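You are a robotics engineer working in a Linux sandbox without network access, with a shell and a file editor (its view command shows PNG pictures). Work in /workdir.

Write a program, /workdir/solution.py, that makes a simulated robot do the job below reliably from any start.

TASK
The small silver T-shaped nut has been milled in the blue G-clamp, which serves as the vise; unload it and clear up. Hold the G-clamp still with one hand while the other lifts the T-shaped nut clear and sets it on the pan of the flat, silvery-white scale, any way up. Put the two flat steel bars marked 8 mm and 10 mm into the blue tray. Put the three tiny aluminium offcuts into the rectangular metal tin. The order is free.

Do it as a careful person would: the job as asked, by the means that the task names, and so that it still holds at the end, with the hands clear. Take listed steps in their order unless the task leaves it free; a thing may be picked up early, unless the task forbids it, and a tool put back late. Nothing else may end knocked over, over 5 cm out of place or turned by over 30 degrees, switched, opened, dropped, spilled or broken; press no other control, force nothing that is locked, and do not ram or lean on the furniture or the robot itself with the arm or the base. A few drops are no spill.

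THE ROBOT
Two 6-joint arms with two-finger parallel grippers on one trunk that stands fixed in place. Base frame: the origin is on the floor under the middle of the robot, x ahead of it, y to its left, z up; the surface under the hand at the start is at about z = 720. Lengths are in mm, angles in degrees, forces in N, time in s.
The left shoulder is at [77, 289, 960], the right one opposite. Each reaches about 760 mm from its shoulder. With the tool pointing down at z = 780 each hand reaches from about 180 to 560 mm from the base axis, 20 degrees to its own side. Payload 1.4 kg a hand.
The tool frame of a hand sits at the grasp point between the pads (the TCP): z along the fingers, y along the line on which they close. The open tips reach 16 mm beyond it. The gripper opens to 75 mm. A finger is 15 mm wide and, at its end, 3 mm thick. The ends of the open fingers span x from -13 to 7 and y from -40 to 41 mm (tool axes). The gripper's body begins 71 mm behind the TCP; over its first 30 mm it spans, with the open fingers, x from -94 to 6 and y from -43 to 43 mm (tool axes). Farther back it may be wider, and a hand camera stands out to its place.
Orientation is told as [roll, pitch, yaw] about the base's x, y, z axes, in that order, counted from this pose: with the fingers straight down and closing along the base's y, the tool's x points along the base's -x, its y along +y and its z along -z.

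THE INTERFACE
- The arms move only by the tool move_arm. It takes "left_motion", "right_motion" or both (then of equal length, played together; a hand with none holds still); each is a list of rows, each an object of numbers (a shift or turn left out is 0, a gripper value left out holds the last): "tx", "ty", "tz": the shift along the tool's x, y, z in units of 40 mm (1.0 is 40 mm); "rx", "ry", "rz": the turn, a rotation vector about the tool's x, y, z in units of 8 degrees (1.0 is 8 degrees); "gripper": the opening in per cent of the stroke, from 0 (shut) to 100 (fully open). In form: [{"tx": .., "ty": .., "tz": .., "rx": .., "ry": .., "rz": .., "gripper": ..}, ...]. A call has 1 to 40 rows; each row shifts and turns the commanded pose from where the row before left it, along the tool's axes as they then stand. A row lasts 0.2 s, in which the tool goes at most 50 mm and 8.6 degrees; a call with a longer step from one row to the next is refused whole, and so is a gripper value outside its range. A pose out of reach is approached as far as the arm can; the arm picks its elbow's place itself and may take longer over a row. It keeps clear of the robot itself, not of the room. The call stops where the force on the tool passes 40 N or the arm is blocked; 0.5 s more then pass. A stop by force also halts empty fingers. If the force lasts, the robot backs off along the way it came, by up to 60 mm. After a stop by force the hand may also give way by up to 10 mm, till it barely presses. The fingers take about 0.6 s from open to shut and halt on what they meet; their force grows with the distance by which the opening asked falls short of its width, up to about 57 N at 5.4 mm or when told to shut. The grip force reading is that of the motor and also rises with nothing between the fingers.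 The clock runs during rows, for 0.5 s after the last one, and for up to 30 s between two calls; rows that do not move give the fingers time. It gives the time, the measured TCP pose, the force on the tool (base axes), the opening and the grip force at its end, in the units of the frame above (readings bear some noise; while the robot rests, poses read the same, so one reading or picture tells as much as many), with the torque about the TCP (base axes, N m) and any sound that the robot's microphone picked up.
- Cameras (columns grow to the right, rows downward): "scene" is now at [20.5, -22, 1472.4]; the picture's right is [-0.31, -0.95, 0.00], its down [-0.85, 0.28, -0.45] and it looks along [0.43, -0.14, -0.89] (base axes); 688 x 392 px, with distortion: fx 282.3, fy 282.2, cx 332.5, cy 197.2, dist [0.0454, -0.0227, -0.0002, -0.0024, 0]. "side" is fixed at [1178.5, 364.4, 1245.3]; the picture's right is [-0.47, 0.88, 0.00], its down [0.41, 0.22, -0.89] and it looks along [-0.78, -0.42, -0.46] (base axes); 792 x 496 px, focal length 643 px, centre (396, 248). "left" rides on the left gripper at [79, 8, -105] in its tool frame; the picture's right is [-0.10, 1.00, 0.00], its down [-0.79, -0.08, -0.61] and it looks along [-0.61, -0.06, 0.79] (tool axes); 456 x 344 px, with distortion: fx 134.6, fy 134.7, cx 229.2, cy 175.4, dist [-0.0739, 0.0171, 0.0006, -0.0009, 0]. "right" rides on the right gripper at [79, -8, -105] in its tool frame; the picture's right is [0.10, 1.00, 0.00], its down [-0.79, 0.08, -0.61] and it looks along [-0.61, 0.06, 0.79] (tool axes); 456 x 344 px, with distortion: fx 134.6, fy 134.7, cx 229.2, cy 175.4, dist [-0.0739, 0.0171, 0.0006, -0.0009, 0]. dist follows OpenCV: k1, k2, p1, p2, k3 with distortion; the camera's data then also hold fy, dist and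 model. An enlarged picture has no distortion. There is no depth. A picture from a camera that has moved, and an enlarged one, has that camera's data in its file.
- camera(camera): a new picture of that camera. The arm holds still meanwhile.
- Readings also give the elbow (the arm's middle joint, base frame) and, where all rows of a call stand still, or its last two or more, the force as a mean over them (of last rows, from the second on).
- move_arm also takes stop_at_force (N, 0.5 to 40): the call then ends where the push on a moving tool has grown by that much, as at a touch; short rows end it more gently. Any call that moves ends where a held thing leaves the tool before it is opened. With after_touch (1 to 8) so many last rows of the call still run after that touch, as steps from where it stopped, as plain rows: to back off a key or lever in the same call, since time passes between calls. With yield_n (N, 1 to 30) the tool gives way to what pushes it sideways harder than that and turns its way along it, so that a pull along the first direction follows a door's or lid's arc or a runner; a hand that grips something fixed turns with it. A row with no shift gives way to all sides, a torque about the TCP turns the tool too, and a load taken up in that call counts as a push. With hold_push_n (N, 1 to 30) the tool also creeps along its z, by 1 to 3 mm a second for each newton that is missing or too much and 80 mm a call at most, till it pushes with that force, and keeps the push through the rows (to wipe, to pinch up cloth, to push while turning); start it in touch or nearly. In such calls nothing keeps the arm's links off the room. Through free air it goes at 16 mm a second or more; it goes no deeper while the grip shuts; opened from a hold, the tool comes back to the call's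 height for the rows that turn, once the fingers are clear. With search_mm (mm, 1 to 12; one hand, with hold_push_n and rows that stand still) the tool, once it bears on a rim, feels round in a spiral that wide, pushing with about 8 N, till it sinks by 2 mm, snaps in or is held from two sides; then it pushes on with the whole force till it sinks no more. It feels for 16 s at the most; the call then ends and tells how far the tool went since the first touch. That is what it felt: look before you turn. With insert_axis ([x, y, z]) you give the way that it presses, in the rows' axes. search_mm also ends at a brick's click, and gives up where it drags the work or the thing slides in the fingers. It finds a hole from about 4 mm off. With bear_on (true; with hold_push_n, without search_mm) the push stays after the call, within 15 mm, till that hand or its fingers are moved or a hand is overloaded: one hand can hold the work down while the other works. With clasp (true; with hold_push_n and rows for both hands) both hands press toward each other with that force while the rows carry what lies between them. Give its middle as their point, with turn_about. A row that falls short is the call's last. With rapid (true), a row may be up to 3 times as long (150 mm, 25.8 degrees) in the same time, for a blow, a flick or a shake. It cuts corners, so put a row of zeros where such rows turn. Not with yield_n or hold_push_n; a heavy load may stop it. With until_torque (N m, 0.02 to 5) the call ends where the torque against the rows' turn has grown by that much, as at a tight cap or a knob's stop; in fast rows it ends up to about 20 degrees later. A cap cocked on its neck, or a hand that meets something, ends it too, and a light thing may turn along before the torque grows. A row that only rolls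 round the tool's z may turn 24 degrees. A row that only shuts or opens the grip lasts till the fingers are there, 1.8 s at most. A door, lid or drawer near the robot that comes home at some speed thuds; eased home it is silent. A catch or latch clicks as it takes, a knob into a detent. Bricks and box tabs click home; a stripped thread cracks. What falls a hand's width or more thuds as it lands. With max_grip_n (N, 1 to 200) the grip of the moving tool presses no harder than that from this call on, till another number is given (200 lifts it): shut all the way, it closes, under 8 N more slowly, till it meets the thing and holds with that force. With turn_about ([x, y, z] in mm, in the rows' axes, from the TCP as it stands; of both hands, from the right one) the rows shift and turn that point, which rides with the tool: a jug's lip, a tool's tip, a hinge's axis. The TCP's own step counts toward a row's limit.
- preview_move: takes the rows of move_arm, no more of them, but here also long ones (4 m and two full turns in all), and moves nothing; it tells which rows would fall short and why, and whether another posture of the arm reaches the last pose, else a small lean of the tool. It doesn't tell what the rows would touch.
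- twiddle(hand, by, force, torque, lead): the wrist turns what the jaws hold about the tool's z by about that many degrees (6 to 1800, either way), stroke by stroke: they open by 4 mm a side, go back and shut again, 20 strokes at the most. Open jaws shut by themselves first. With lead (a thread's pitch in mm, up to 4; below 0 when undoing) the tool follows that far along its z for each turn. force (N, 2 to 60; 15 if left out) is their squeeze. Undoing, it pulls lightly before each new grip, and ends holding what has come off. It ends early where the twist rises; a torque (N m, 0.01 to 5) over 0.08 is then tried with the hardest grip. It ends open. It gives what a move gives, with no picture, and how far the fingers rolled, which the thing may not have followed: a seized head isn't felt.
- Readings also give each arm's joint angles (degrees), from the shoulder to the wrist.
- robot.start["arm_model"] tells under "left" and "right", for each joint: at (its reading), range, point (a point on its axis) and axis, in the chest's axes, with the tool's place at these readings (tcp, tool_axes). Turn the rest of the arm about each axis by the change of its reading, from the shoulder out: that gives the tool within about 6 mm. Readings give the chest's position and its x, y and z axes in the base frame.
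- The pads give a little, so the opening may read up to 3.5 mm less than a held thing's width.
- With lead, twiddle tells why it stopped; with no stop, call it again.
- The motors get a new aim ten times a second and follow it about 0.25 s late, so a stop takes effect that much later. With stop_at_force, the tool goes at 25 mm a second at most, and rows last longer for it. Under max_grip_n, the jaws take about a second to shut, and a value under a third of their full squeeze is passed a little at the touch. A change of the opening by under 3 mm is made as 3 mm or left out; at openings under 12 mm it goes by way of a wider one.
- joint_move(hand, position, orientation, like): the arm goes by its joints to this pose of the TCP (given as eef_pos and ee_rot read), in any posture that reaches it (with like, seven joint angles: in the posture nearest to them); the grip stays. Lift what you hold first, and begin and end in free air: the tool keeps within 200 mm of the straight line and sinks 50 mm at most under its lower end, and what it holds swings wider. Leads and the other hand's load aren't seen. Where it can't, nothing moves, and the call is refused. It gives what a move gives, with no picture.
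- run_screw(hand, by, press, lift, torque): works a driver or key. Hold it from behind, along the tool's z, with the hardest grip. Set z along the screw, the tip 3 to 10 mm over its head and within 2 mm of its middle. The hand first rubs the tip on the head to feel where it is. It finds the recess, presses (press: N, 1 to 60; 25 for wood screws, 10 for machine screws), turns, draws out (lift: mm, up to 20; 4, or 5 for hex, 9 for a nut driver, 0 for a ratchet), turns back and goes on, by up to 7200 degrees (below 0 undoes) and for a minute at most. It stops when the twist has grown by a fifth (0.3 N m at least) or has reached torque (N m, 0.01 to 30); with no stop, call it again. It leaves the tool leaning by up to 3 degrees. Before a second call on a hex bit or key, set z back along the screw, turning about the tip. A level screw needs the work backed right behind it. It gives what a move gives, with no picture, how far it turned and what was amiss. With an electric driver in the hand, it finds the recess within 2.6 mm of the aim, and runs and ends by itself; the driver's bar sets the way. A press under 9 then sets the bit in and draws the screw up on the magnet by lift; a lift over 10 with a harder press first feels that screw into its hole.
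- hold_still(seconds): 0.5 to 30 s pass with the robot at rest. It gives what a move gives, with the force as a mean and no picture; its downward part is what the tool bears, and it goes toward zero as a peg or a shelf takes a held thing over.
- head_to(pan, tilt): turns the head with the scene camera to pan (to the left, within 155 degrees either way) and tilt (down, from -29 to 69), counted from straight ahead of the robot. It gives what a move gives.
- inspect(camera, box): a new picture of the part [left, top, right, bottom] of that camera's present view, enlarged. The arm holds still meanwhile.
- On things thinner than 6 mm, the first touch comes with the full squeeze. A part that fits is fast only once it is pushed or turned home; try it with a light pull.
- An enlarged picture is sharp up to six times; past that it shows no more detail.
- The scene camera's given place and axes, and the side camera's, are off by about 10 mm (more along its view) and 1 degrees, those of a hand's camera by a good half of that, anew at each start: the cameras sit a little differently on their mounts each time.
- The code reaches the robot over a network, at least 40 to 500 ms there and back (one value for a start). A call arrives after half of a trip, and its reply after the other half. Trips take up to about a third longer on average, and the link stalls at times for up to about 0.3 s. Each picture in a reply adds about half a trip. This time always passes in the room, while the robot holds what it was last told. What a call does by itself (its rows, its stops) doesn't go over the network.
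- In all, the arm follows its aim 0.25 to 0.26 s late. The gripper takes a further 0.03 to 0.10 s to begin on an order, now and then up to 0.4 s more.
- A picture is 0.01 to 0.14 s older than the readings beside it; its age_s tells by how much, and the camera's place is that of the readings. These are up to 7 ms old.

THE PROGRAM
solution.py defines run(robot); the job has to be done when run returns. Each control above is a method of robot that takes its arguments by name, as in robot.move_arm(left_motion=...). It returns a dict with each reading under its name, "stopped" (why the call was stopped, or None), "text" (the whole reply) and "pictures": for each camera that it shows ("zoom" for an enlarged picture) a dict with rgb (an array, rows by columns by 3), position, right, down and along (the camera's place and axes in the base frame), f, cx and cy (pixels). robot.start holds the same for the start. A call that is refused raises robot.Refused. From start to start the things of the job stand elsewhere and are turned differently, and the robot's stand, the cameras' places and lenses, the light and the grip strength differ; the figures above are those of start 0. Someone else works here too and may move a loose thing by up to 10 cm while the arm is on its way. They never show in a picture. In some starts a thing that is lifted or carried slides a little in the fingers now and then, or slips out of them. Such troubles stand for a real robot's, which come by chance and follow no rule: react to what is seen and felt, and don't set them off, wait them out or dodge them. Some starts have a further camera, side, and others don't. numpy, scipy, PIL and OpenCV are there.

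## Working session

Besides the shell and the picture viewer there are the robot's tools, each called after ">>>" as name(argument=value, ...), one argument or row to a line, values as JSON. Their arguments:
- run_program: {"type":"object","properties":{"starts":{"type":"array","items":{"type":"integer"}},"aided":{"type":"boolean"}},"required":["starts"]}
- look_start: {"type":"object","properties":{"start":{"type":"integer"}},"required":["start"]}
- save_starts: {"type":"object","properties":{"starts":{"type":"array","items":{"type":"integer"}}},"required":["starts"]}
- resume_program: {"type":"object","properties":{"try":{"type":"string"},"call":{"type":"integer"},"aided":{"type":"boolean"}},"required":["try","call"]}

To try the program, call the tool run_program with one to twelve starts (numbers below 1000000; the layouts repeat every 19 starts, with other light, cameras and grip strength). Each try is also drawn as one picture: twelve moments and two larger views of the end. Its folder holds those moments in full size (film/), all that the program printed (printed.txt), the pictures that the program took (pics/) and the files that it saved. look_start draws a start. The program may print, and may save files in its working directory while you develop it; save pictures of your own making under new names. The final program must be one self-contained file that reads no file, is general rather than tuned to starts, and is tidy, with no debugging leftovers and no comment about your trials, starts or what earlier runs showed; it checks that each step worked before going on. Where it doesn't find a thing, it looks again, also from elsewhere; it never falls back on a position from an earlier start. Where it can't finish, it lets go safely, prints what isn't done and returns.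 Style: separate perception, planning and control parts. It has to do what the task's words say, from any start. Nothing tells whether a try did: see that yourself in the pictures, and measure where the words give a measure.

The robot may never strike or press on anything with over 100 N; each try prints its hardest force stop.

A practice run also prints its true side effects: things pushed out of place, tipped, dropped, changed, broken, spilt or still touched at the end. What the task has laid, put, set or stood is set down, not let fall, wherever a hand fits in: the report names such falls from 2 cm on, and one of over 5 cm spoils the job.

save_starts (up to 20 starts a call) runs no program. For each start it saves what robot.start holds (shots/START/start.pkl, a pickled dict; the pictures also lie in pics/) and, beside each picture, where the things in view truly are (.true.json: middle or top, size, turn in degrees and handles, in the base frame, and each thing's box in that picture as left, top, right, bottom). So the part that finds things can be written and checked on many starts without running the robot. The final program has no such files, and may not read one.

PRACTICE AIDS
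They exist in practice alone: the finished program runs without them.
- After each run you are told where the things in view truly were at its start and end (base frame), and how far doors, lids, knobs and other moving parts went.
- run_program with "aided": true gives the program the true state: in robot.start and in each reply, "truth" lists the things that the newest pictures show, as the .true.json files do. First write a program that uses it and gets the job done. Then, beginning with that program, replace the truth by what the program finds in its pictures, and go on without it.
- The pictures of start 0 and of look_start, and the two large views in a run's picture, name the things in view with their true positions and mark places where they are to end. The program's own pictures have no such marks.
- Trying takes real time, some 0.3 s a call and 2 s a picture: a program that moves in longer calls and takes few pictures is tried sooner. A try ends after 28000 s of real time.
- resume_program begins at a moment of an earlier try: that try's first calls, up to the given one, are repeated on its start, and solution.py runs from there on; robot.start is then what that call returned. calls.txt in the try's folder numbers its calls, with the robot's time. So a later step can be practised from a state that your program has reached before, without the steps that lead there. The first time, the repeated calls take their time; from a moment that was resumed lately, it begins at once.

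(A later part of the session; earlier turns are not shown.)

>>> run_program(
  starts=[4001,4002,4003,4004,4005,4006,4007,4008,4009,4010],
)

```text
start 4001: the program ran to its end; ended at 353 s after 185 calls; force stops 0; side effects: none; picture: runs/028_start4001/film.png
truly, at the start (base frame, mm): g clamp middle [500.0, -53.0, 733.0], turned 0.0 degrees; t-slot nut middle [552.0, -66.0, 729.0], turned -90.0 degrees; parts scale pan top [460.0, -385.0, 738.0], turned 0.0 degrees; steel parallel middle [445.0, 49.0, 725.0], turned 125.0 degrees; hardware tray middle [399.0, -185.0, 735.0], turned 173.0 degrees; steel parallel middle [559.0, -186.0, 724.0], turned -81.0 degrees; aluminium offcut middle [585.0, 114.0, 726.0], turned -140.0 degrees; offcut tin middle [470.0, 255.0, 745.0], turned -136.0 degrees; aluminium offcut middle [534.0, 31.0, 726.0], turned -35.0 degrees; aluminium offcut middle [346.0, 204.0, 726.0], turned -99.0 degrees; parts scale middle [460.0, -403.0, 729.0], turned 0.0 degrees; spanner middle [660.0, -153.0, 725.0], turned -78.0 degrees
truly, at the end (base frame, mm): g clamp middle [499.0, -53.0, 733.0], turned 0.0 degrees; t-slot nut middle [461.0, -384.0, 747.0], turned -106.0 degrees; parts scale pan top [460.0, -385.0, 738.0], turned 0.0 degrees; steel parallel middle [364.0, -183.0, 729.0], turned 53.0 degrees; hardware tray middle [399.0, -185.0, 735.0], turned 173.0 degrees; steel parallel middle [430.0, -190.0, 728.0], turned -132.0 degrees; aluminium offcut middle [470.0, 256.0, 730.0], turned 168.0 degrees; offcut tin middle [470.0, 255.0, 745.0], turned -136.0 degrees; aluminium offcut middle [441.0, 228.0, 730.0], turned 35.0 degrees; aluminium offcut middle [498.0, 282.0, 730.0], turned 44.0 degrees
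truly, parts that move: parts scale tare button slides from 0 (shut) to 2 (open) mm: -0 at the start, -0 to -0 on the way, -0 at the end
Done: 3 x offcut to the tin.
Done: 2 x bar to the tray.
Done: 1 x nut to the scale.

start 4002: the program ran to its end; ended at 398 s after 195 calls; force stops 0; side effects: none; picture: runs/028_start4002/film.png
truly, at the start (base frame, mm): g clamp middle [527.0, 251.0, 733.0], turned 45.0 degrees; t-slot nut middle [573.0, 279.0, 729.0], turned -45.0 degrees; parts scale pan top [733.0, -12.0, 738.0], turned 45.0 degrees; steel parallel middle [401.0, 124.0, 725.0], turned -67.0 degrees; hardware tray middle [580.0, 71.0, 735.0], turned 45.0 degrees; steel parallel middle [689.0, 146.0, 724.0], turned -132.0 degrees; aluminium offcut middle [556.0, 573.0, 726.0], turned -54.0 degrees; offcut tin middle [245.0, 517.0, 745.0], turned 35.0 degrees; aluminium offcut middle [293.0, 343.0, 726.0], turned -80.0 degrees; aluminium offcut middle [275.0, 298.0, 726.0], turned -65.0 degrees; ball-nose milling tool middle [475.0, 692.0, 750.0], turned 53.0 degrees
truly, at the end (base frame, mm): g clamp middle [527.0, 252.0, 733.0], turned 45.0 degrees; t-slot nut middle [687.0, -2.0, 747.0], turned 50.0 degrees; parts scale pan top [733.0, -12.0, 738.0], turned 45.0 degrees; steel parallel middle [560.0, 46.0, 729.0], turned -135.0 degrees; hardware tray middle [580.0, 71.0, 735.0], turned 45.0 degrees; steel parallel middle [613.0, 97.0, 728.0], turned 151.0 degrees; aluminium offcut middle [241.0, 517.0, 730.0], turned -6.0 degrees; offcut tin middle [244.0, 517.0, 745.0], turned 35.0 degrees; aluminium offcut middle [273.0, 540.0, 730.0], turned 35.0 degrees; aluminium offcut middle [212.0, 492.0, 730.0], turned 14.0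 degrees
truly, parts that move: parts scale tare button slides from 0 (shut) to 2 (open) mm: -0 at the start, -0 to -0 on the way, -0 at the end
Done: 3 x offcut to the tin.
Done: 2 x bar to the tray.
Done: 1 x nut to the scale.

start 4003: the program ran to its end; ended at 428 s after 191 calls; force stops 0; side effects: none; picture: runs/028_start4003/film.png
truly, at the start (base frame, mm): g clamp middle [450.0, -189.0, 733.0], turned 0.0 degrees; t-slot nut middle [502.0, -202.0, 729.0], turned -90.0 degrees; parts scale pan top [410.0, -521.0, 738.0], turned 0.0 degrees; steel parallel middle [280.0, -196.0, 725.0], turned 93.0 degrees; hardware tray middle [360.0, -354.0, 735.0], turned 0.0 degrees; steel parallel middle [479.0, -356.0, 724.0], turned 94.0 degrees; aluminium offcut middle [639.0, 9.0, 726.0], turned 159.0 degrees; offcut tin middle [493.0, 116.0, 745.0], turned 14.0 degrees; aluminium offcut middle [513.0, -8.0, 726.0], turned -17.0 degrees; aluminium offcut middle [278.0, 20.0, 726.0], turned 9.0 degrees; parts scale middle [410.0, -539.0, 729.0], turned 0.0 degrees; spanner middle [610.0, -288.0, 725.0], turned -78.0 degrees; parts scale tare button middle [465.0, -625.0, 739.0], slid to -0.0 (shut 0.0, open 2.0)
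truly, at the end (base frame, mm): g clamp middle [450.0, -190.0, 733.0], turned 0.0 degrees; t-slot nut middle [413.0, -521.0, 747.0], turned -127.0 degrees; parts scale pan top [410.0, -521.0, 738.0], turned 0.0 degrees; steel parallel middle [322.0, -355.0, 729.0], turned -91.0 degrees; hardware tray middle [360.0, -354.0, 735.0], turned 0.0 degrees; steel parallel middle [391.0, -354.0, 728.0], turned -179.0 degrees; aluminium offcut middle [527.0, 132.0, 730.0], turned 122.0 degrees; offcut tin middle [493.0, 116.0, 745.0], turned 14.0 degrees; aluminium offcut middle [495.0, 114.0, 730.0], turned -32.0 degrees; aluminium offcut middle [452.0, 108.0, 730.0], turned 175.0 degrees; parts scale middle [410.0, -539.0, 729.0], turned 0.0 degrees
truly, parts that move: parts scale tare button slides from 0 (shut) to 2 (open) mm: -0 at the start, -0 to -0 on the way, -0 at the end
Done: 3 x offcut to the tin.
Done: 2 x bar to the tray.
Done: 1 x nut to the scale.

start 4004: the program ran to its end; ended at 406 s after 189 calls; force stops 0; side effects: none; picture: runs/028_start4004/film.png
truly, at the start (base frame, mm): g clamp middle [500.0, -63.0, 733.0], turned 0.0 degrees; t-slot nut middle [552.0, -76.0, 729.0], turned -90.0 degrees; parts scale pan top [460.0, -395.0, 738.0], turned 0.0 degrees; steel parallel middle [330.0, 19.0, 725.0], turned 162.0 degrees; hardware tray middle [368.0, -192.0, 735.0], turned 7.0 degrees; steel parallel middle [522.0, -213.0, 724.0], turned -42.0 degrees; aluminium offcut middle [644.0, 184.0, 726.0], turned -47.0 degrees; offcut tin middle [540.0, 386.0, 745.0], turned 26.0 degrees; aluminium offcut middle [515.0, 145.0, 726.0], turned -4.0 degrees; aluminium offcut middle [468.0, 225.0, 726.0], turned -123.0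 degrees; parts scale middle [460.0, -413.0, 729.0], turned 0.0 degrees; spanner middle [660.0, -163.0, 725.0], turned -78.0 degrees; parts scale tare button middle [515.0, -499.0, 739.0], slid to -0.0 (shut 0.0, open 2.0)
truly, at the end (base frame, mm): g clamp middle [499.0, -62.0, 733.0], turned 0.0 degrees; t-slot nut middle [460.0, -394.0, 747.0], turned -107.0 degrees; parts scale pan top [460.0, -395.0, 738.0], turned 0.0 degrees; steel parallel middle [408.0, -194.0, 729.0], turned -83.0 degrees; hardware tray middle [368.0, -192.0, 735.0], turned 7.0 degrees; steel parallel middle [340.0, -191.0, 728.0], turned 12.0 degrees; aluminium offcut middle [545.0, 388.0, 730.0], turned 20.0 degrees; offcut tin middle [540.0, 386.0, 745.0], turned 26.0 degrees; aluminium offcut middle [508.0, 371.0, 730.0], turned 118.0 degrees; aluminium offcut middle [579.0, 406.0, 730.0], turned -154.0 degrees
truly, parts that move: parts scale tare button slides from 0 (shut) to 2 (open) mm: -0 at the start, -0 to -0 on the way, -0 at the end
Done: 3 x offcut to the tin.
Done: 2 x bar to the tray.
Done: 1 x nut to the scale.

start 4005: the program ran to its end; ended at 369 s after 215 calls; force stops 0; side effects: none; picture: runs/028_start4005/film.png
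truly, at the start (base frame, mm): g clamp middle [500.0, 26.0, 733.0], turned 0.0 degrees; t-slot nut middle [552.0, 13.0, 729.0], turned -90.0 degrees; parts scale pan top [460.0, -306.0, 738.0], turned 0.0 degrees; steel parallel middle [353.0, 140.0, 725.0], turned -80.0 degrees; hardware tray middle [410.0, -139.0, 735.0], turned 0.0 degrees; steel parallel middle [555.0, -80.0, 724.0], turned -42.0 degrees; aluminium offcut middle [664.0, 237.0, 726.0], turned 101.0 degrees; offcut tin middle [364.0, 321.0, 745.0], turned 66.0 degrees; aluminium offcut middle [511.0, 129.0, 726.0], turned 77.0 degrees; aluminium offcut middle [552.0, 128.0, 726.0], turned 43.0 degrees; parts scale middle [460.0, -324.0, 729.0], turned 0.0 degrees; spanner middle [660.0, -74.0, 725.0], turned -78.0 degrees; parts scale tare button middle [515.0, -410.0, 739.0], slid to -0.0 (shut 0.0, open 2.0)
truly, at the end (base frame, mm): g clamp middle [500.0, 26.0, 733.0], turned -1.0 degrees; t-slot nut middle [463.0, -307.0, 747.0], turned -96.0 degrees; parts scale pan top [460.0, -306.0, 738.0], turned 0.0 degrees; steel parallel middle [379.0, -140.0, 729.0], turned -57.0 degrees; hardware tray middle [410.0, -139.0, 735.0], turned 0.0 degrees; steel parallel middle [443.0, -137.0, 728.0], turned -65.0 degrees; aluminium offcut middle [368.0, 320.0, 730.0], turned 88.0 degrees; offcut tin middle [364.0, 321.0, 745.0], turned 66.0 degrees; aluminium offcut middle [352.0, 285.0, 730.0], turned 151.0 degrees; aluminium offcut middle [380.0, 358.0, 730.0], turned 151.0 degrees
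truly, parts that move: parts scale tare button slides from 0 (shut) to 2 (open) mm: -0 at the start, -0 to -0 on the way, -0 at the end
Setback: the bar is not where it was.
Done: 3 x offcut to the tin.
Done: 2 x bar to the tray.
Done: 1 x nut to the scale.

start 4006: the program ran to its end; ended at 329 s after 185 calls; force stops 0; side effects: none; picture: runs/028_start4006/film.png
truly, at the start (base frame, mm): g clamp middle [500.0, -64.0, 733.0], turned 0.0 degrees; t-slot nut middle [552.0, -77.0, 729.0], turned -90.0 degrees; parts scale pan top [460.0, -396.0, 738.0], turned 0.0 degrees; steel parallel middle [345.0, -117.0, 725.0], turned 114.0 degrees; hardware tray middle [410.0, -229.0, 735.0], turned 0.0 degrees; steel parallel middle [562.0, -249.0, 724.0], turned 133.0 degrees; aluminium offcut middle [654.0, 194.0, 726.0], turned -108.0 degrees; offcut tin middle [536.0, 244.0, 745.0], turned -73.0 degrees; aluminium offcut middle [507.0, 26.0, 726.0], turned -27.0 degrees; aluminium offcut middle [407.0, 208.0, 726.0], turned -42.0 degrees; parts scale middle [460.0, -414.0, 729.0], turned 0.0 degrees
truly, at the end (base frame, mm): g clamp middle [500.0, -65.0, 733.0], turned 0.0 degrees; t-slot nut middle [458.0, -395.0, 747.0], turned -102.0 degrees; parts scale pan top [460.0, -396.0, 738.0], turned 0.0 degrees; steel parallel middle [450.0, -233.0, 729.0], turned 87.0 degrees; hardware tray middle [410.0, -229.0, 735.0], turned 0.0 degrees; steel parallel middle [380.0, -222.0, 728.0], turned 179.0 degrees; aluminium offcut middle [555.0, 208.0, 730.0], turned -141.0 degrees; offcut tin middle [536.0, 244.0, 745.0], turned -73.0 degrees; aluminium offcut middle [537.0, 246.0, 730.0], turned -1.0 degrees; aluminium offcut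 middle [527.0, 283.0, 730.0], turned -62.0 degrees
truly, parts that move: parts scale tare button slides from 0 (shut) to 2 (open) mm: -0 at the start, -0 to -0 on the way, -0 at the end
Done: 3 x offcut to the tin.
Done: 2 x bar to the tray.
Done: 1 x nut to the scale.

start 4007: the program ran to its end; ended at 351 s after 184 calls; force stops 0; side effects: none; picture: runs/028_start4007/film.png
truly, at the start (base frame, mm): g clamp middle [450.0, -133.0, 733.0], turned 0.0 degrees; t-slot nut middle [502.0, -146.0, 729.0], turned -90.0 degrees; parts scale pan top [410.0, -465.0, 738.0], turned 0.0 degrees; steel parallel middle [281.0, -73.0, 725.0], turned 55.0 degrees; hardware tray middle [360.0, -298.0, 735.0], turned 0.0 degrees; steel parallel middle [492.0, -303.0, 724.0], turned 27.0 degrees; aluminium offcut middle [570.0, 102.0, 726.0], turned -153.0 degrees; offcut tin middle [403.0, 213.0, 745.0], turned 105.0 degrees; aluminium offcut middle [354.0, 83.0, 726.0], turned 107.0 degrees; aluminium offcut middle [268.0, 1.0, 726.0], turned -70.0 degrees; parts scale middle [410.0, -483.0, 729.0], turned 0.0 degrees; spanner middle [610.0, -233.0, 725.0], turned -78.0 degrees; parts scale tare button middle [465.0, -569.0, 739.0], slid to -0.0 (shut 0.0, open 2.0)
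truly, at the end (base frame, mm): g clamp middle [450.0, -133.0, 733.0], turned 0.0 degrees; t-slot nut middle [415.0, -469.0, 747.0], turned -119.0 degrees; parts scale pan top [410.0, -465.0, 738.0], turned 0.0 degrees; steel parallel middle [398.0, -302.0, 729.0], turned 92.0 degrees; hardware tray middle [360.0, -298.0, 735.0], turned 0.0 degrees; steel parallel middle [329.0, -297.0, 728.0], turned 0.0 degrees; aluminium offcut middle [405.0, 215.0, 730.0], turned 166.0 degrees; offcut tin middle [405.0, 213.0, 745.0], turned 106.0 degrees; aluminium offcut middle [394.0, 251.0, 730.0], turned 19.0 degrees; aluminium offcut middle [417.0, 174.0, 730.0], turned -64.0 degrees; parts scale middle [410.0, -483.0, 729.0], turned 0.0 degrees
truly, parts that move: parts scale tare button slides from 0 (shut) to 2 (open) mm: -0 at the start, -0 to -0 on the way, -0 at the end
Done: 3 x offcut to the tin.
Done: 2 x bar to the tray.
Done: 1 x nut to the scale.

start 4008: the program ran to its end; ended at 316 s after 184 calls; force stops 0; side effects: none; picture: runs/028_start4008/film.png
truly, at the start (base frame, mm): g clamp middle [450.0, -100.0, 733.0], turned 0.0 degrees; t-slot nut middle [502.0, -113.0, 729.0], turned -90.0 degrees; parts scale pan top [410.0, -432.0, 738.0], turned 0.0 degrees; steel parallel middle [338.0, 16.0, 725.0], turned -145.0 degrees; hardware tray middle [339.0, -246.0, 735.0], turned 92.0 degrees; steel parallel middle [466.0, -234.0, 724.0], turned 73.0 degrees; aluminium offcut middle [637.0, 129.0, 726.0], turned 12.0 degrees; offcut tin middle [339.0, 256.0, 745.0], turned -155.0 degrees; aluminium offcut middle [463.0, 12.0, 726.0], turned 73.0 degrees; aluminium offcut middle [509.0, 96.0, 726.0], turned 24.0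 degrees; parts scale middle [410.0, -450.0, 729.0], turned 0.0 degrees; spanner middle [610.0, -200.0, 725.0], turned -78.0 degrees; parts scale tare button middle [465.0, -536.0, 739.0], slid to -0.0 (shut 0.0, open 2.0)
truly, at the end (base frame, mm): g clamp middle [450.0, -100.0, 733.0], turned 1.0 degrees; t-slot nut middle [408.0, -431.0, 747.0], turned -115.0 degrees; parts scale pan top [410.0, -432.0, 738.0], turned 0.0 degrees; steel parallel middle [340.0, -211.0, 729.0], turned -178.0 degrees; hardware tray middle [339.0, -246.0, 735.0], turned 92.0 degrees; steel parallel middle [342.0, -281.0, 728.0], turned 6.0 degrees; aluminium offcut middle [377.0, 272.0, 730.0], turned 13.0 degrees; offcut tin middle [339.0, 256.0, 745.0], turned -155.0 degrees; aluminium offcut middle [340.0, 255.0, 730.0], turned 61.0 degrees; aluminium offcut middle [300.0, 239.0, 730.0], turned 25.0 degrees; parts scale middle [410.0, -450.0, 729.0], turned 0.0 degrees
truly, parts that move: parts scale tare button slides from 0 (shut) to 2 (open) mm: -0 at the start, -0 to -0 on the way, -0 at the end
Done: 3 x offcut to the tin.
Done: 2 x bar to the tray.
Done: 1 x nut to the scale.

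start 4009: the program ran to its end; ended at 333 s after 184 calls; force stops 0; side effects: none; picture: runs/028_start4009/film.png
truly, at the start (base frame, mm): g clamp middle [550.0, -82.0, 733.0], turned 0.0 degrees; t-slot nut middle [602.0, -95.0, 729.0], turned -90.0 degrees; parts scale pan top [510.0, -414.0, 738.0], turned 0.0 degrees; steel parallel middle [402.0, 53.0, 725.0], turned -115.0 degrees; hardware tray middle [460.0, -247.0, 735.0], turned 0.0 degrees; steel parallel middle [597.0, -236.0, 724.0], turned -91.0 degrees; aluminium offcut middle [643.0, 269.0, 726.0], turned -75.0 degrees; offcut tin middle [539.0, 296.0, 745.0], turned 100.0 degrees; aluminium offcut middle [547.0, 82.0, 726.0], turned -79.0 degrees; aluminium offcut middle [591.0, 15.0, 726.0], turned 165.0 degrees; parts scale middle [510.0, -432.0, 729.0], turned 0.0 degrees; spanner middle [710.0, -182.0, 725.0], turned -78.0 degrees
truly, at the end (base frame, mm): g clamp middle [549.0, -82.0, 733.0], turned 1.0 degrees; t-slot nut middle [512.0, -415.0, 747.0], turned -110.0 degrees; parts scale pan top [510.0, -414.0, 738.0], turned 0.0 degrees; steel parallel middle [500.0, -247.0, 729.0], turned 94.0 degrees; hardware tray middle [460.0, -247.0, 735.0], turned 0.0 degrees; steel parallel middle [429.0, -247.0, 728.0], turned -175.0 degrees; aluminium offcut middle [542.0, 296.0, 730.0], turned -88.0 degrees; offcut tin middle [539.0, 296.0, 745.0], turned 100.0 degrees; aluminium offcut middle [533.0, 334.0, 730.0], turned -161.0 degrees; aluminium offcut middle [549.0, 257.0, 730.0], turned 122.0 degrees
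truly, parts that move: parts scale tare button slides from 0 (shut) to 2 (open) mm: -0 at the start, -0 to -0 on the way, -0 at the end
Done: 3 x offcut to the tin.
Done: 2 x bar to the tray.
Done: 1 x nut to the scale.

start 4010: the program ran to its end; ended at 367 s after 186 calls; force stops 0; side effects: none; picture: runs/028_start4010/film.png
truly, at the start (base frame, mm): g clamp middle [550.0, -65.0, 733.0], turned 0.0 degrees; t-slot nut middle [602.0, -78.0, 729.0], turned -90.0 degrees; parts scale pan top [510.0, -397.0, 738.0], turned 0.0 degrees; steel parallel middle [410.0, 45.0, 725.0], turned 1.0 degrees; hardware tray middle [460.0, -230.0, 735.0], turned 0.0 degrees; steel parallel middle [595.0, -156.0, 724.0], turned -168.0 degrees; aluminium offcut middle [718.0, 234.0, 726.0], turned -62.0 degrees; offcut tin middle [502.0, 278.0, 745.0], turned 140.0 degrees; aluminium offcut middle [521.0, 151.0, 726.0], turned -156.0 degrees; aluminium offcut middle [559.0, 14.0, 726.0], turned -161.0 degrees; parts scale middle [510.0, -415.0, 729.0], turned 0.0 degrees
truly, at the end (base frame, mm): g clamp middle [550.0, -65.0, 733.0], turned -1.0 degrees; t-slot nut middle [509.0, -397.0, 747.0], turned -104.0 degrees; parts scale pan top [510.0, -397.0, 738.0], turned 0.0 degrees; steel parallel middle [426.0, -233.0, 729.0], turned -3.0 degrees; hardware tray middle [460.0, -230.0, 735.0], turned 0.0 degrees; steel parallel middle [502.0, -232.0, 728.0], turned -92.0 degrees; aluminium offcut middle [503.0, 281.0, 730.0], turned -108.0 degrees; offcut tin middle [502.0, 278.0, 745.0], turned 140.0 degrees; aluminium offcut middle [467.0, 305.0, 730.0], turned -129.0 degrees; aluminium offcut middle [534.0, 254.0, 730.0], turned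 -119.0 degrees
truly, parts that move: parts scale tare button slides from 0 (shut) to 2 (open) mm: -0 at the start, -0 to -0 on the way, -0 at the end
Done: 3 x offcut to the tin.
Done: 2 x bar to the tray.
Done: 1 x nut to the scale.
```

View /workdir/runs/028_start4002/film.png

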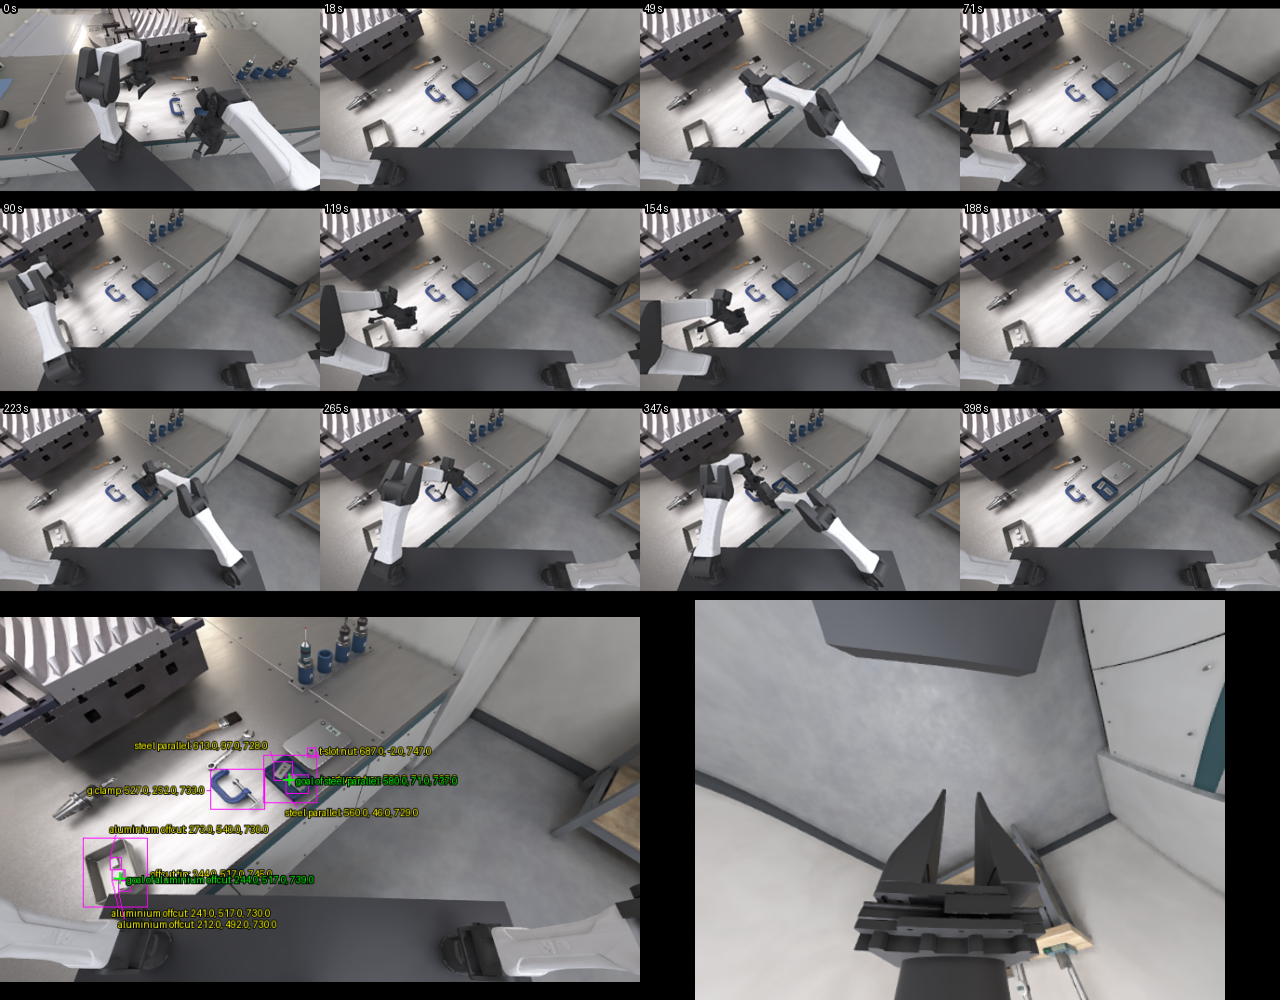

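>>> run_program(
  starts=[4011,4012,4013,4014,4015,4016,4017,4018,4019,4020],
)

```text
start 4011: the program ran to its end; ended at 453 s after 241 calls; force stops 0; side effects: none; picture: runs/029_start4011/film.png
truly, at the start (base frame, mm): g clamp middle [500.0, -148.0, 733.0], turned 0.0 degrees; t-slot nut middle [552.0, -161.0, 729.0], turned -90.0 degrees; parts scale pan top [460.0, -480.0, 738.0], turned 0.0 degrees; steel parallel middle [430.0, -47.0, 725.0], turned -30.0 degrees; hardware tray middle [410.0, -313.0, 735.0], turned 0.0 degrees; steel parallel middle [558.0, -319.0, 724.0], turned 130.0 degrees; aluminium offcut middle [693.0, 31.0, 726.0], turned 94.0 degrees; offcut tin middle [437.0, 270.0, 745.0], turned -36.0 degrees; aluminium offcut middle [540.0, 62.0, 726.0], turned -20.0 degrees; aluminium offcut middle [346.0, 9.0, 726.0], turned -171.0 degrees; parts scale middle [460.0, -498.0, 729.0], turned 0.0 degrees
truly, at the end (base frame, mm): g clamp middle [500.0, -149.0, 733.0], turned 0.0 degrees; t-slot nut middle [456.0, -476.0, 747.0], turned 62.0 degrees; parts scale pan top [460.0, -480.0, 738.0], turned 0.0 degrees; steel parallel middle [439.0, -316.0, 729.0], turned -3.0 degrees; hardware tray middle [410.0, -313.0, 735.0], turned 0.0 degrees; steel parallel middle [369.0, -319.0, 728.0], turned 89.0 degrees; aluminium offcut middle [468.0, 249.0, 730.0], turned 68.0 degrees; offcut tin middle [437.0, 270.0, 745.0], turned -36.0 degrees; aluminium offcut middle [403.0, 299.0, 730.0], turned -29.0 degrees; aluminium offcut middle [441.0, 270.0, 730.0], turned -102.0 degrees
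truly, parts that move: parts scale tare button slides from 0 (shut) to 2 (open) mm: -0 at the start, -0 to -0 on the way, -0 at the end
Setback: the right arm stopped in row 7 (right hand): the held thing left the tool; the commanded pose is now the measured one.
Done: 3 x offcut to the tin.
Done: 2 x bar to the tray.
Done: 1 x nut to the scale.

start 4012: the program ran to its end; ended at 469 s after 255 calls; force stops 0; side effects: none; picture: runs/029_start4012/film.png
truly, at the start (base frame, mm): g clamp middle [550.0, -108.0, 733.0], turned 0.0 degrees; t-slot nut middle [602.0, -121.0, 729.0], turned -90.0 degrees; parts scale pan top [510.0, -440.0, 738.0], turned 0.0 degrees; steel parallel middle [506.0, -11.0, 725.0], turned 92.0 degrees; hardware tray middle [454.0, -266.0, 735.0], turned -174.0 degrees; steel parallel middle [592.0, -303.0, 724.0], turned 0.0 degrees; aluminium offcut middle [703.0, 170.0, 726.0], turned 34.0 degrees; offcut tin middle [426.0, 172.0, 745.0], turned 142.0 degrees; aluminium offcut middle [603.0, 56.0, 726.0], turned -61.0 degrees; aluminium offcut middle [606.0, 99.0, 726.0], turned -174.0 degrees
truly, at the end (base frame, mm): g clamp middle [549.0, -108.0, 733.0], turned 0.0 degrees; t-slot nut middle [510.0, -443.0, 747.0], turned -109.0 degrees; parts scale pan top [510.0, -440.0, 738.0], turned 0.0 degrees; steel parallel middle [416.0, -269.0, 729.0], turned 5.0 degrees; hardware tray middle [450.0, -267.0, 735.0], turned -175.0 degrees; steel parallel middle [487.0, -260.0, 728.0], turned -81.0 degrees; aluminium offcut middle [457.0, 145.0, 730.0], turned -24.0 degrees; offcut tin middle [426.0, 172.0, 745.0], turned 142.0 degrees; aluminium offcut middle [425.0, 175.0, 730.0], turned -34.0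 degrees; aluminium offcut middle [390.0, 199.0, 730.0], turned 141.0 degrees
truly, parts that move: parts scale tare button slides from 0 (shut) to 2 (open) mm: -0 at the start, -0 to -0 on the way, -0 at the end
Setback: the right arm stopped in row 6 (right hand): the held thing left the tool; the commanded pose is now the measured one.
Setback: the right arm stopped in row 8 (right hand): the held thing left the tool; the commanded pose is now the measured one.
Done: 3 x offcut to the tin.
Done: 2 x bar to the tray.
Done: 1 x nut to the scale.

start 4013: the program ran to its end; ended at 354 s after 187 calls; force stops 0; side effects: none; picture: runs/029_start4013/film.png
truly, at the start (base frame, mm): g clamp middle [550.0, -145.0, 733.0], turned 0.0 degrees; t-slot nut middle [602.0, -158.0, 729.0], turned -90.0 degrees; parts scale pan top [510.0, -477.0, 738.0], turned 0.0 degrees; steel parallel middle [414.0, -16.0, 725.0], turned 33.0 degrees; hardware tray middle [460.0, -310.0, 735.0], turned 0.0 degrees; steel parallel middle [610.0, -266.0, 724.0], turned 68.0 degrees; aluminium offcut middle [660.0, 161.0, 726.0], turned 14.0 degrees; offcut tin middle [546.0, 306.0, 745.0], turned 126.0 degrees; aluminium offcut middle [545.0, -46.0, 726.0], turned 178.0 degrees; aluminium offcut middle [590.0, 87.0, 726.0], turned -127.0 degrees; parts scale middle [510.0, -495.0, 729.0], turned 0.0 degrees; spanner middle [710.0, -245.0, 725.0], turned -78.0 degrees; parts scale tare button middle [565.0, -581.0, 739.0], slid to -0.0 (shut 0.0, open 2.0)
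truly, at the end (base frame, mm): g clamp middle [550.0, -146.0, 733.0], turned 0.0 degrees; t-slot nut middle [509.0, -476.0, 747.0], turned -114.0 degrees; parts scale pan top [510.0, -477.0, 738.0], turned 0.0 degrees; steel parallel middle [496.0, -310.0, 729.0], turned 0.0 degrees; hardware tray middle [460.0, -310.0, 735.0], turned 0.0 degrees; steel parallel middle [426.0, -308.0, 728.0], turned -87.0 degrees; aluminium offcut middle [547.0, 307.0, 730.0], turned 18.0 degrees; offcut tin middle [546.0, 306.0, 745.0], turned 126.0 degrees; aluminium offcut middle [572.0, 273.0, 730.0], turned 130.0 degrees; aluminium offcut middle [528.0, 338.0, 730.0], turned -144.0 degrees
truly, parts that move: parts scale tare button slides from 0 (shut) to 2 (open) mm: -0 at the start, -0 to -0 on the way, -0 at the end
Done: 3 x offcut to the tin.
Done: 2 x bar to the tray.
Done: 1 x nut to the scale.

start 4014: the program ran to its end; ended at 329 s after 186 calls; force stops 0; side effects: none; picture: runs/029_start4014/film.png
truly, at the start (base frame, mm): g clamp middle [500.0, -123.0, 733.0], turned 0.0 degrees; t-slot nut middle [552.0, -136.0, 729.0], turned -90.0 degrees; parts scale pan top [460.0, -455.0, 738.0], turned 0.0 degrees; steel parallel middle [342.0, -20.0, 725.0], turned -1.0 degrees; hardware tray middle [410.0, -288.0, 735.0], turned 0.0 degrees; steel parallel middle [543.0, -260.0, 724.0], turned 151.0 degrees; aluminium offcut middle [663.0, 133.0, 726.0], turned 162.0 degrees; offcut tin middle [375.0, 227.0, 745.0], turned -15.0 degrees; aluminium offcut middle [513.0, 99.0, 726.0], turned 12.0 degrees; aluminium offcut middle [372.0, 77.0, 726.0], turned -77.0 degrees
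truly, at the end (base frame, mm): g clamp middle [501.0, -124.0, 733.0], turned -1.0 degrees; t-slot nut middle [458.0, -455.0, 747.0], turned -114.0 degrees; parts scale pan top [460.0, -455.0, 738.0], turned 0.0 degrees; steel parallel middle [450.0, -291.0, 729.0], turned 91.0 degrees; hardware tray middle [410.0, -288.0, 735.0], turned 0.0 degrees; steel parallel middle [380.0, -288.0, 728.0], turned 179.0 degrees; aluminium offcut middle [413.0, 218.0, 730.0], turned 166.0 degrees; offcut tin middle [376.0, 229.0, 745.0], turned -15.0 degrees; aluminium offcut middle [334.0, 239.0, 730.0], turned -18.0 degrees; aluminium offcut middle [371.0, 231.0, 730.0], turned -13.0 degrees
truly, parts that move: parts scale tare button slides from 0 (shut) to 2 (open) mm: -0 at the start, -0 to -0 on the way, -0 at the end
Done: 3 x offcut to the tin.
Done: 2 x bar to the tray.
Done: 1 x nut to the scale.

start 4015: the program ran to its end; ended at 344 s after 188 calls; force stops 0; side effects: none; picture: runs/029_start4015/film.png
truly, at the start (base frame, mm): g clamp middle [550.0, -240.0, 733.0], turned 0.0 degrees; t-slot nut middle [602.0, -253.0, 729.0], turned -90.0 degrees; parts scale pan top [510.0, -572.0, 738.0], turned 0.0 degrees; steel parallel middle [377.0, -211.0, 725.0], turned -58.0 degrees; hardware tray middle [430.0, -392.0, 735.0], turned 13.0 degrees; steel parallel middle [609.0, -418.0, 724.0], turned 13.0 degrees; aluminium offcut middle [725.0, 91.0, 726.0], turned -153.0 degrees; offcut tin middle [415.0, 126.0, 745.0], turned -141.0 degrees; aluminium offcut middle [558.0, 20.0, 726.0], turned -69.0 degrees; aluminium offcut middle [453.0, -25.0, 726.0], turned -172.0 degrees; parts scale middle [510.0, -590.0, 729.0], turned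 0.0 degrees
truly, at the end (base frame, mm): g clamp middle [550.0, -240.0, 733.0], turned 0.0 degrees; t-slot nut middle [509.0, -571.0, 747.0], turned -123.0 degrees; parts scale pan top [510.0, -572.0, 738.0], turned 0.0 degrees; steel parallel middle [460.0, -386.0, 729.0], turned 10.0 degrees; hardware tray middle [430.0, -392.0, 735.0], turned 13.0 degrees; steel parallel middle [390.0, -401.0, 728.0], turned -77.0 degrees; aluminium offcut middle [457.0, 153.0, 730.0], turned -134.0 degrees; offcut tin middle [417.0, 125.0, 745.0], turned -140.0 degrees; aluminium offcut middle [420.0, 123.0, 730.0], turned -24.0 degrees; aluminium offcut middle [384.0, 101.0, 730.0], turned -142.0 degrees
truly, parts that move: parts scale tare button slides from 0 (shut) to 2 (open) mm: -0 at the start, -0 to -0 on the way, -0 at the end
Done: 3 x offcut to the tin.
Done: 2 x bar to the tray.
Done: 1 x nut to the scale.

start 4016: the program ran to its end; ended at 346 s after 213 calls; force stops 0; side effects: none; picture: runs/029_start4016/film.png
truly, at the start (base frame, mm): g clamp middle [500.0, -101.0, 733.0], turned 0.0 degrees; t-slot nut middle [552.0, -114.0, 729.0], turned -90.0 degrees; parts scale pan top [460.0, -433.0, 738.0], turned 0.0 degrees; steel parallel middle [363.0, 14.0, 725.0], turned -124.0 degrees; hardware tray middle [385.0, -235.0, 735.0], turned -12.0 degrees; steel parallel middle [544.0, -285.0, 724.0], turned -65.0 degrees; aluminium offcut middle [658.0, 323.0, 726.0], turned -179.0 degrees; offcut tin middle [524.0, 288.0, 745.0], turned 130.0 degrees; aluminium offcut middle [568.0, -1.0, 726.0], turned 83.0 degrees; aluminium offcut middle [489.0, 120.0, 726.0], turned 168.0 degrees; parts scale middle [460.0, -451.0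, 729.0], turned 0.0 degrees; spanner middle [660.0, -201.0, 725.0], turned -78.0 degrees; parts scale tare button middle [515.0, -537.0, 739.0], slid to -0.0 (shut 0.0, open 2.0)
truly, at the end (base frame, mm): g clamp middle [501.0, -102.0, 733.0], turned 0.0 degrees; t-slot nut middle [459.0, -430.0, 747.0], turned -111.0 degrees; parts scale pan top [460.0, -433.0, 738.0], turned 0.0 degrees; steel parallel middle [344.0, -228.0, 729.0], turned -100.0 degrees; hardware tray middle [385.0, -235.0, 735.0], turned -12.0 degrees; steel parallel middle [415.0, -240.0, 728.0], turned -10.0 degrees; aluminium offcut middle [551.0, 258.0, 730.0], turned 140.0 degrees; offcut tin middle [524.0, 288.0, 745.0], turned 130.0 degrees; aluminium offcut middle [521.0, 291.0, 730.0], turned 102.0 degrees; aluminium offcut middle [500.0, 320.0, 730.0], turned -137.0 degrees
truly, parts that move: parts scale tare button slides from 0 (shut) to 2 (open) mm: -0 at the start, -0 to -0 on the way, -0 at the end
Setback: the bar is not where it was.
Done: 3 x offcut to the tin.
Done: 2 x bar to the tray.
Done: 1 x nut to the scale.

start 4017: the program ran to its end; ended at 342 s after 184 calls; force stops 0; side effects: none; picture: runs/029_start4017/film.png
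truly, at the start (base frame, mm): g clamp middle [500.0, -86.0, 733.0], turned 0.0 degrees; t-slot nut middle [552.0, -99.0, 729.0], turned -90.0 degrees; parts scale pan top [460.0, -418.0, 738.0], turned 0.0 degrees; steel parallel middle [358.0, 25.0, 725.0], turned 23.0 degrees; hardware tray middle [408.0, -222.0, 735.0], turned 8.0 degrees; steel parallel middle [546.0, -281.0, 724.0], turned -177.0 degrees; aluminium offcut middle [645.0, 293.0, 726.0], turned -108.0 degrees; offcut tin middle [450.0, 191.0, 745.0], turned -17.0 degrees; aluminium offcut middle [380.0, 91.0, 726.0], turned 39.0 degrees; aluminium offcut middle [505.0, 37.0, 726.0], turned -141.0 degrees; parts scale middle [460.0, -436.0, 729.0], turned 0.0 degrees
truly, at the end (base frame, mm): g clamp middle [500.0, -86.0, 733.0], turned 0.0 degrees; t-slot nut middle [456.0, -417.0, 747.0], turned -107.0 degrees; parts scale pan top [460.0, -418.0, 738.0], turned 0.0 degrees; steel parallel middle [443.0, -219.0, 729.0], turned 98.0 degrees; hardware tray middle [408.0, -222.0, 735.0], turned 8.0 degrees; steel parallel middle [376.0, -225.0, 728.0], turned -171.0 degrees; aluminium offcut middle [406.0, 205.0, 730.0], turned -108.0 degrees; offcut tin middle [450.0, 191.0, 745.0], turned -17.0 degrees; aluminium offcut middle [485.0, 181.0, 730.0], turned 75.0 degrees; aluminium offcut middle [449.0, 192.0, 730.0], turned 163.0 degrees
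truly, parts that move: parts scale tare button slides from 0 (shut) to 2 (open) mm: -0 at the start, -0 to -0 on the way, -0 at the end
Done: 3 x offcut to the tin.
Done: 2 x bar to the tray.
Done: 1 x nut to the scale.

start 4018: the program ran to its end; ended at 460 s after 215 calls; force stops 0; side effects: none; picture: runs/029_start4018/film.png
truly, at the start (base frame, mm): g clamp middle [550.0, 30.0, 733.0], turned 0.0 degrees; t-slot nut middle [602.0, 17.0, 729.0], turned -90.0 degrees; parts scale pan top [510.0, -302.0, 738.0], turned 0.0 degrees; steel parallel middle [432.0, 117.0, 725.0], turned -179.0 degrees; hardware tray middle [455.0, -111.0, 735.0], turned -168.0 degrees; steel parallel middle [612.0, -150.0, 724.0], turned -89.0 degrees; aluminium offcut middle [614.0, 298.0, 726.0], turned -151.0 degrees; offcut tin middle [502.0, 363.0, 745.0], turned 89.0 degrees; aluminium offcut middle [492.0, 242.0, 726.0], turned -164.0 degrees; aluminium offcut middle [396.0, 169.0, 726.0], turned -56.0 degrees
truly, at the end (base frame, mm): g clamp middle [551.0, 30.0, 733.0], turned 0.0 degrees; t-slot nut middle [510.0, -302.0, 747.0], turned -91.0 degrees; parts scale pan top [510.0, -302.0, 738.0], turned 0.0 degrees; steel parallel middle [421.0, -120.0, 729.0], turned 131.0 degrees; hardware tray middle [455.0, -111.0, 735.0], turned -168.0 degrees; steel parallel middle [489.0, -99.0, 728.0], turned -97.0 degrees; aluminium offcut middle [503.0, 364.0, 730.0], turned -176.0 degrees; offcut tin middle [502.0, 363.0, 745.0], turned 89.0 degrees; aluminium offcut middle [500.0, 322.0, 730.0], turned -4.0 degrees; aluminium offcut middle [502.0, 405.0, 730.0], turned 82.0 degrees
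truly, parts that move: parts scale tare button slides from 0 (shut) to 2 (open) mm: -0 at the start, -0 to -0 on the way, -0 at the end
Setback: the bar is not where it was.
Done: 3 x offcut to the tin.
Done: 2 x bar to the tray.
Done: 1 x nut to the scale.

start 4019: the program ran to its end; ended at 321 s after 185 calls; force stops 0; side effects: none; picture: runs/029_start4019/film.png
truly, at the start (base frame, mm): g clamp middle [450.0, -184.0, 733.0], turned 0.0 degrees; t-slot nut middle [502.0, -197.0, 729.0], turned -90.0 degrees; parts scale pan top [410.0, -516.0, 738.0], turned 0.0 degrees; steel parallel middle [295.0, -52.0, 725.0], turned -104.0 degrees; hardware tray middle [340.0, -332.0, 735.0], turned 15.0 degrees; steel parallel middle [475.0, -336.0, 724.0], turned -65.0 degrees; aluminium offcut middle [521.0, 50.0, 726.0], turned 33.0 degrees; offcut tin middle [339.0, 226.0, 745.0], turned 110.0 degrees; aluminium offcut middle [411.0, 39.0, 726.0], turned 113.0 degrees; aluminium offcut middle [457.0, 24.0, 726.0], turned -125.0 degrees; parts scale middle [410.0, -534.0, 729.0], turned 0.0 degrees; spanner middle [610.0, -284.0, 725.0], turned -78.0 degrees
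truly, at the end (base frame, mm): g clamp middle [449.0, -184.0, 733.0], turned 0.0 degrees; t-slot nut middle [414.0, -517.0, 747.0], turned -124.0 degrees; parts scale pan top [410.0, -516.0, 738.0], turned 0.0 degrees; steel parallel middle [380.0, -327.0, 729.0], turned 107.0 degrees; hardware tray middle [340.0, -332.0, 735.0], turned 15.0 degrees; steel parallel middle [314.0, -342.0, 728.0], turned 11.0 degrees; aluminium offcut middle [348.0, 189.0, 730.0], turned -71.0 degrees; offcut tin middle [339.0, 226.0, 745.0], turned 110.0 degrees; aluminium offcut middle [339.0, 227.0, 730.0], turned 75.0 degrees; aluminium offcut middle [324.0, 267.0, 730.0], turned -158.0 degrees; parts scale middle [410.0, -534.0, 729.0], turned 0.0 degrees
truly, parts that move: parts scale tare button slides from 0 (shut) to 2 (open) mm: -0 at the start, -0 to -0 on the way, -0 at the end
Done: 3 x offcut to the tin.
Done: 2 x bar to the tray.
Done: 1 x nut to the scale.

start 4020: the program ran to its end; ended at 681 s after 330 calls; force stops 0; side effects: none; picture: runs/029_start4020/film.png
truly, at the start (base frame, mm): g clamp middle [500.0, -53.0, 733.0], turned 0.0 degrees; t-slot nut middle [552.0, -66.0, 729.0], turned -90.0 degrees; parts scale pan top [460.0, -385.0, 738.0], turned 0.0 degrees; steel parallel middle [445.0, 49.0, 725.0], turned 125.0 degrees; hardware tray middle [399.0, -185.0, 735.0], turned 173.0 degrees; steel parallel middle [559.0, -186.0, 724.0], turned -81.0 degrees; aluminium offcut middle [585.0, 114.0, 726.0], turned -140.0 degrees; offcut tin middle [470.0, 255.0, 745.0], turned -136.0 degrees; aluminium offcut middle [534.0, 31.0, 726.0], turned -35.0 degrees; aluminium offcut middle [346.0, 204.0, 726.0], turned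 -99.0 degrees; parts scale middle [460.0, -403.0, 729.0], turned 0.0 degrees; spanner middle [660.0, -153.0, 725.0], turned -78.0 degrees; parts scale tare button middle [515.0, -489.0, 739.0], slid to -0.0 (shut 0.0, open 2.0)
truly, at the end (base frame, mm): g clamp middle [500.0, -53.0, 733.0], turned 0.0 degrees; t-slot nut middle [461.0, -384.0, 747.0], turned -103.0 degrees; parts scale pan top [460.0, -385.0, 738.0], turned 0.0 degrees; steel parallel middle [432.0, -192.0, 729.0], turned 56.0 degrees; hardware tray middle [399.0, -185.0, 735.0], turned 173.0 degrees; steel parallel middle [365.0, -181.0, 728.0], turned -135.0 degrees; aluminium offcut middle [439.0, 226.0, 730.0], turned -49.0 degrees; offcut tin middle [470.0, 255.0, 745.0], turned -136.0 degrees; aluminium offcut middle [500.0, 283.0, 730.0], turned 45.0 degrees; aluminium offcut middle [465.0, 256.0, 730.0], turned -13.0 degrees
truly, parts that move: parts scale tare button slides from 0 (shut) to 2 (open) mm: -0 at the start, -0 to -0 on the way, -0 at the end
Done: 3 x offcut to the tin.
Done: 2 x bar to the tray.
Done: 1 x nut to the scale.
```

```bash
cd /workdir && cat dev/sv.py; awk '{print $1,$2,$3,$4}' runs/029_start4020/calls.txt | head -5; ls runs/029_start4020 runs/029_start4020/pics | head -20; grep -n "max_grip\|head_to\|joint_move" runs/029_start4020/calls.txt | cut -c1-110 | head -60
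```

```text
# replay the first head survey of unaided runs from their pictures
from lib import *
import json
def pic(f):
    p=json.load(open(f[:-4]+'.json'));p['rgb']=cv2.imread(f)[...,::-1].copy();return p
def survey_files(d):
    fs=sorted(glob.glob(d+'/pics/*.png'));i=[k for k,f in enumerate(fs) if f.endswith('scene.png') and '/000_' not in f][0];out=[]
    for f in fs[i+1:]:
        if json.load(open(f[:-4]+'.json'))['position'][2]<1300: break
        out.append(f)
    return out
def views_of(d): return [View(pic(f),'scene') for f in survey_files(d)]
def start_of(d): return int(d.rstrip('/').split('start')[-1])
WANT=((SCALE,1),(TRAY,1),(CLAMP,1),(TIN,1),(NUT[0],1),(BAR[0],2),(OFFCUT[0],3))
if __name__=='__main__':
  for d in sys.argv[1:]:
    n=start_of(d);W=stub_world(pickle.load(open(f'/workdir/shots/{n%19}/start.pkl','rb')));vs=views_of(d);T=all_truth(n);out=[]
    for sh,want in WANT:
        c=W.candidates(vs,[sh],World.REGION,count=3+2*want);W.admit(vs,c,want,SURE)
        tr=[t for t in T if SH[t['name']].name==sh.name]
        ok=[min(np.linalg.norm(x.place[:2]-t['centre'][:2]) for t in tr)<28 for x in c]
        out.append('%s %s|%.2f'%(sh.name[:2],','.join('%.2f'%x.likeness for x,o in list(zip(c,ok)) if o)[:5*want-1],max([x.likeness for x,o in zip(c,ok) if not o]+[-1])))
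    print(n,' '.join(out),'' if len(W.things)==10 else 'MISSING %d'%(10-len(W.things)),flush=True)
1 1.1 s hold_still
2 1.3 s camera
3 1.5 s camera
4 1.8 s inspect
5 8.2 s move_arm
runs/029_start4020:
calls.txt
film
film.png
pics
printed.txt
solution.py

runs/029_start4020/pics:
000_left.json
000_left.png
000_right.json
000_right.png
000_scene.json
000_scene.png
000_side.json
000_side.png
002_left.json
002_left.png
003_right.json
6:6 9.0 s joint_move
9:9 15.7 s joint_move
10:10 16.9 s head_to
35:35 51.6 s joint_move
66:66 110.4 s joint_move
74:74 129.8 s joint_move
85:85 154.8 s joint_move
96:96 178.6 s joint_move
107:107 200.8 s joint_move
121:121 232.2 s joint_move
143:143 273.9 s joint_move
151:151 294.1 s joint_move
162:162 319.7 s joint_move
173:173 344.1 s joint_move
184:184 367.1 s joint_move
195:195 394.4 s joint_move
206:206 421.1 s joint_move
217:217 449.4 s joint_move
251:251 514.3 s joint_move
293:293 607.0 s joint_move
328:328 675.1 s joint_move
330:330 681.1 s joint_move
```

```bash
cd /workdir && python3 dev/sv.py runs/029_start4020 runs/028_start4001; sed -n '36,260p' runs/029_start4020/calls.txt | awk '{printf "%s:%s ", $1, substr($4,1,4)} END{print ""}'
```

```text
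4020 sc 0.93|0.42 tr 0.82|-1.00 cl 0.94|0.36 ti 0.88|0.41 nu 0.81|0.48 ba 1.13,0.78|0.38 of 0.79|0.41 MISSING 2
4001 sc |0.89 tr 0.83|-1.00 cl 0.92|0.36 ti 0.86|0.42 nu 0.84|0.40 ba 1.08,1.05|0.38 of 0.93,0.76,0.72|0.47 
36:move 37:insp 38:insp 39:move 40:insp 41:insp 42:move 43:insp 44:insp 45:move 46:insp 47:insp 48:move 49:insp 50:move 51:move 52:move 53:move 54:move 55:move 56:insp 57:move 58:move 59:move 60:move 61:move 62:move 63:insp 64:insp 65:move 66:join 67:move 68:insp 69:insp 70:move 71:insp 72:insp 73:move 74:join 75:move 76:insp 77:insp 78:move 79:insp 80:insp 81:move 82:insp 83:insp 84:move 85:join 86:move 87:insp 88:insp 89:move 90:insp 91:insp 92:move 93:insp 94:insp 95:move 96:join 97:move 98:insp 99:insp 100:move 101:insp 102:insp 103:move 104:insp 105:insp 106:move 107:join 108:move 109:insp 110:insp 111:move 112:insp 113:insp 114:move 115:insp 116:insp 117:move 118:insp 119:insp 120:move 121:join 122:move 123:insp 124:insp 125:move 126:insp 127:move 128:move 129:move 130:move 131:move 132:move 133:insp 134:move 135:move 136:move 137:move 138:move 139:move 140:insp 141:insp 142:move 143:join 144:move 145:insp 146:insp 147:move 148:insp 149:insp 150:move 151:join 152:move 153:insp 154:insp 155:move 156:insp 157:insp 158:move 159:insp 160:insp 161:move 162:join 163:move 164:insp 165:insp 166:move 167:insp 168:insp 169:move 170:insp 171:insp 172:move 173:join 174:move 175:insp 176:insp 177:move 178:insp 179:insp 180:move 181:insp 182:insp 183:move 184:join 185:move 186:insp 187:insp 188:move 189:insp 190:insp 191:move 192:insp 193:insp 194:move 195:join 196:move 197:insp 198:insp 199:move 200:insp 201:insp 202:move 203:insp 204:insp 205:move 206:join 207:move 208:insp 209:insp 210:move 211:insp 212:insp 213:move 214:insp 215:insp 216:move 217:join 218:move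 219:insp 220:insp 221:move 222:insp 223:insp 224:move 225:insp 226:insp 227:move 228:insp 229:move 230:move 231:move 232:move 233:move 234:move 235:insp 236:move 237:move 238:move 239:move 240:move 241:move 242:insp 243:insp 244:move 245:insp 246:insp 247:move 248:insp 249:insp 250:move 251:join 252:move 253:insp 254:insp 255:move 256:insp 257:move 258:move 259:move 260:move 
```

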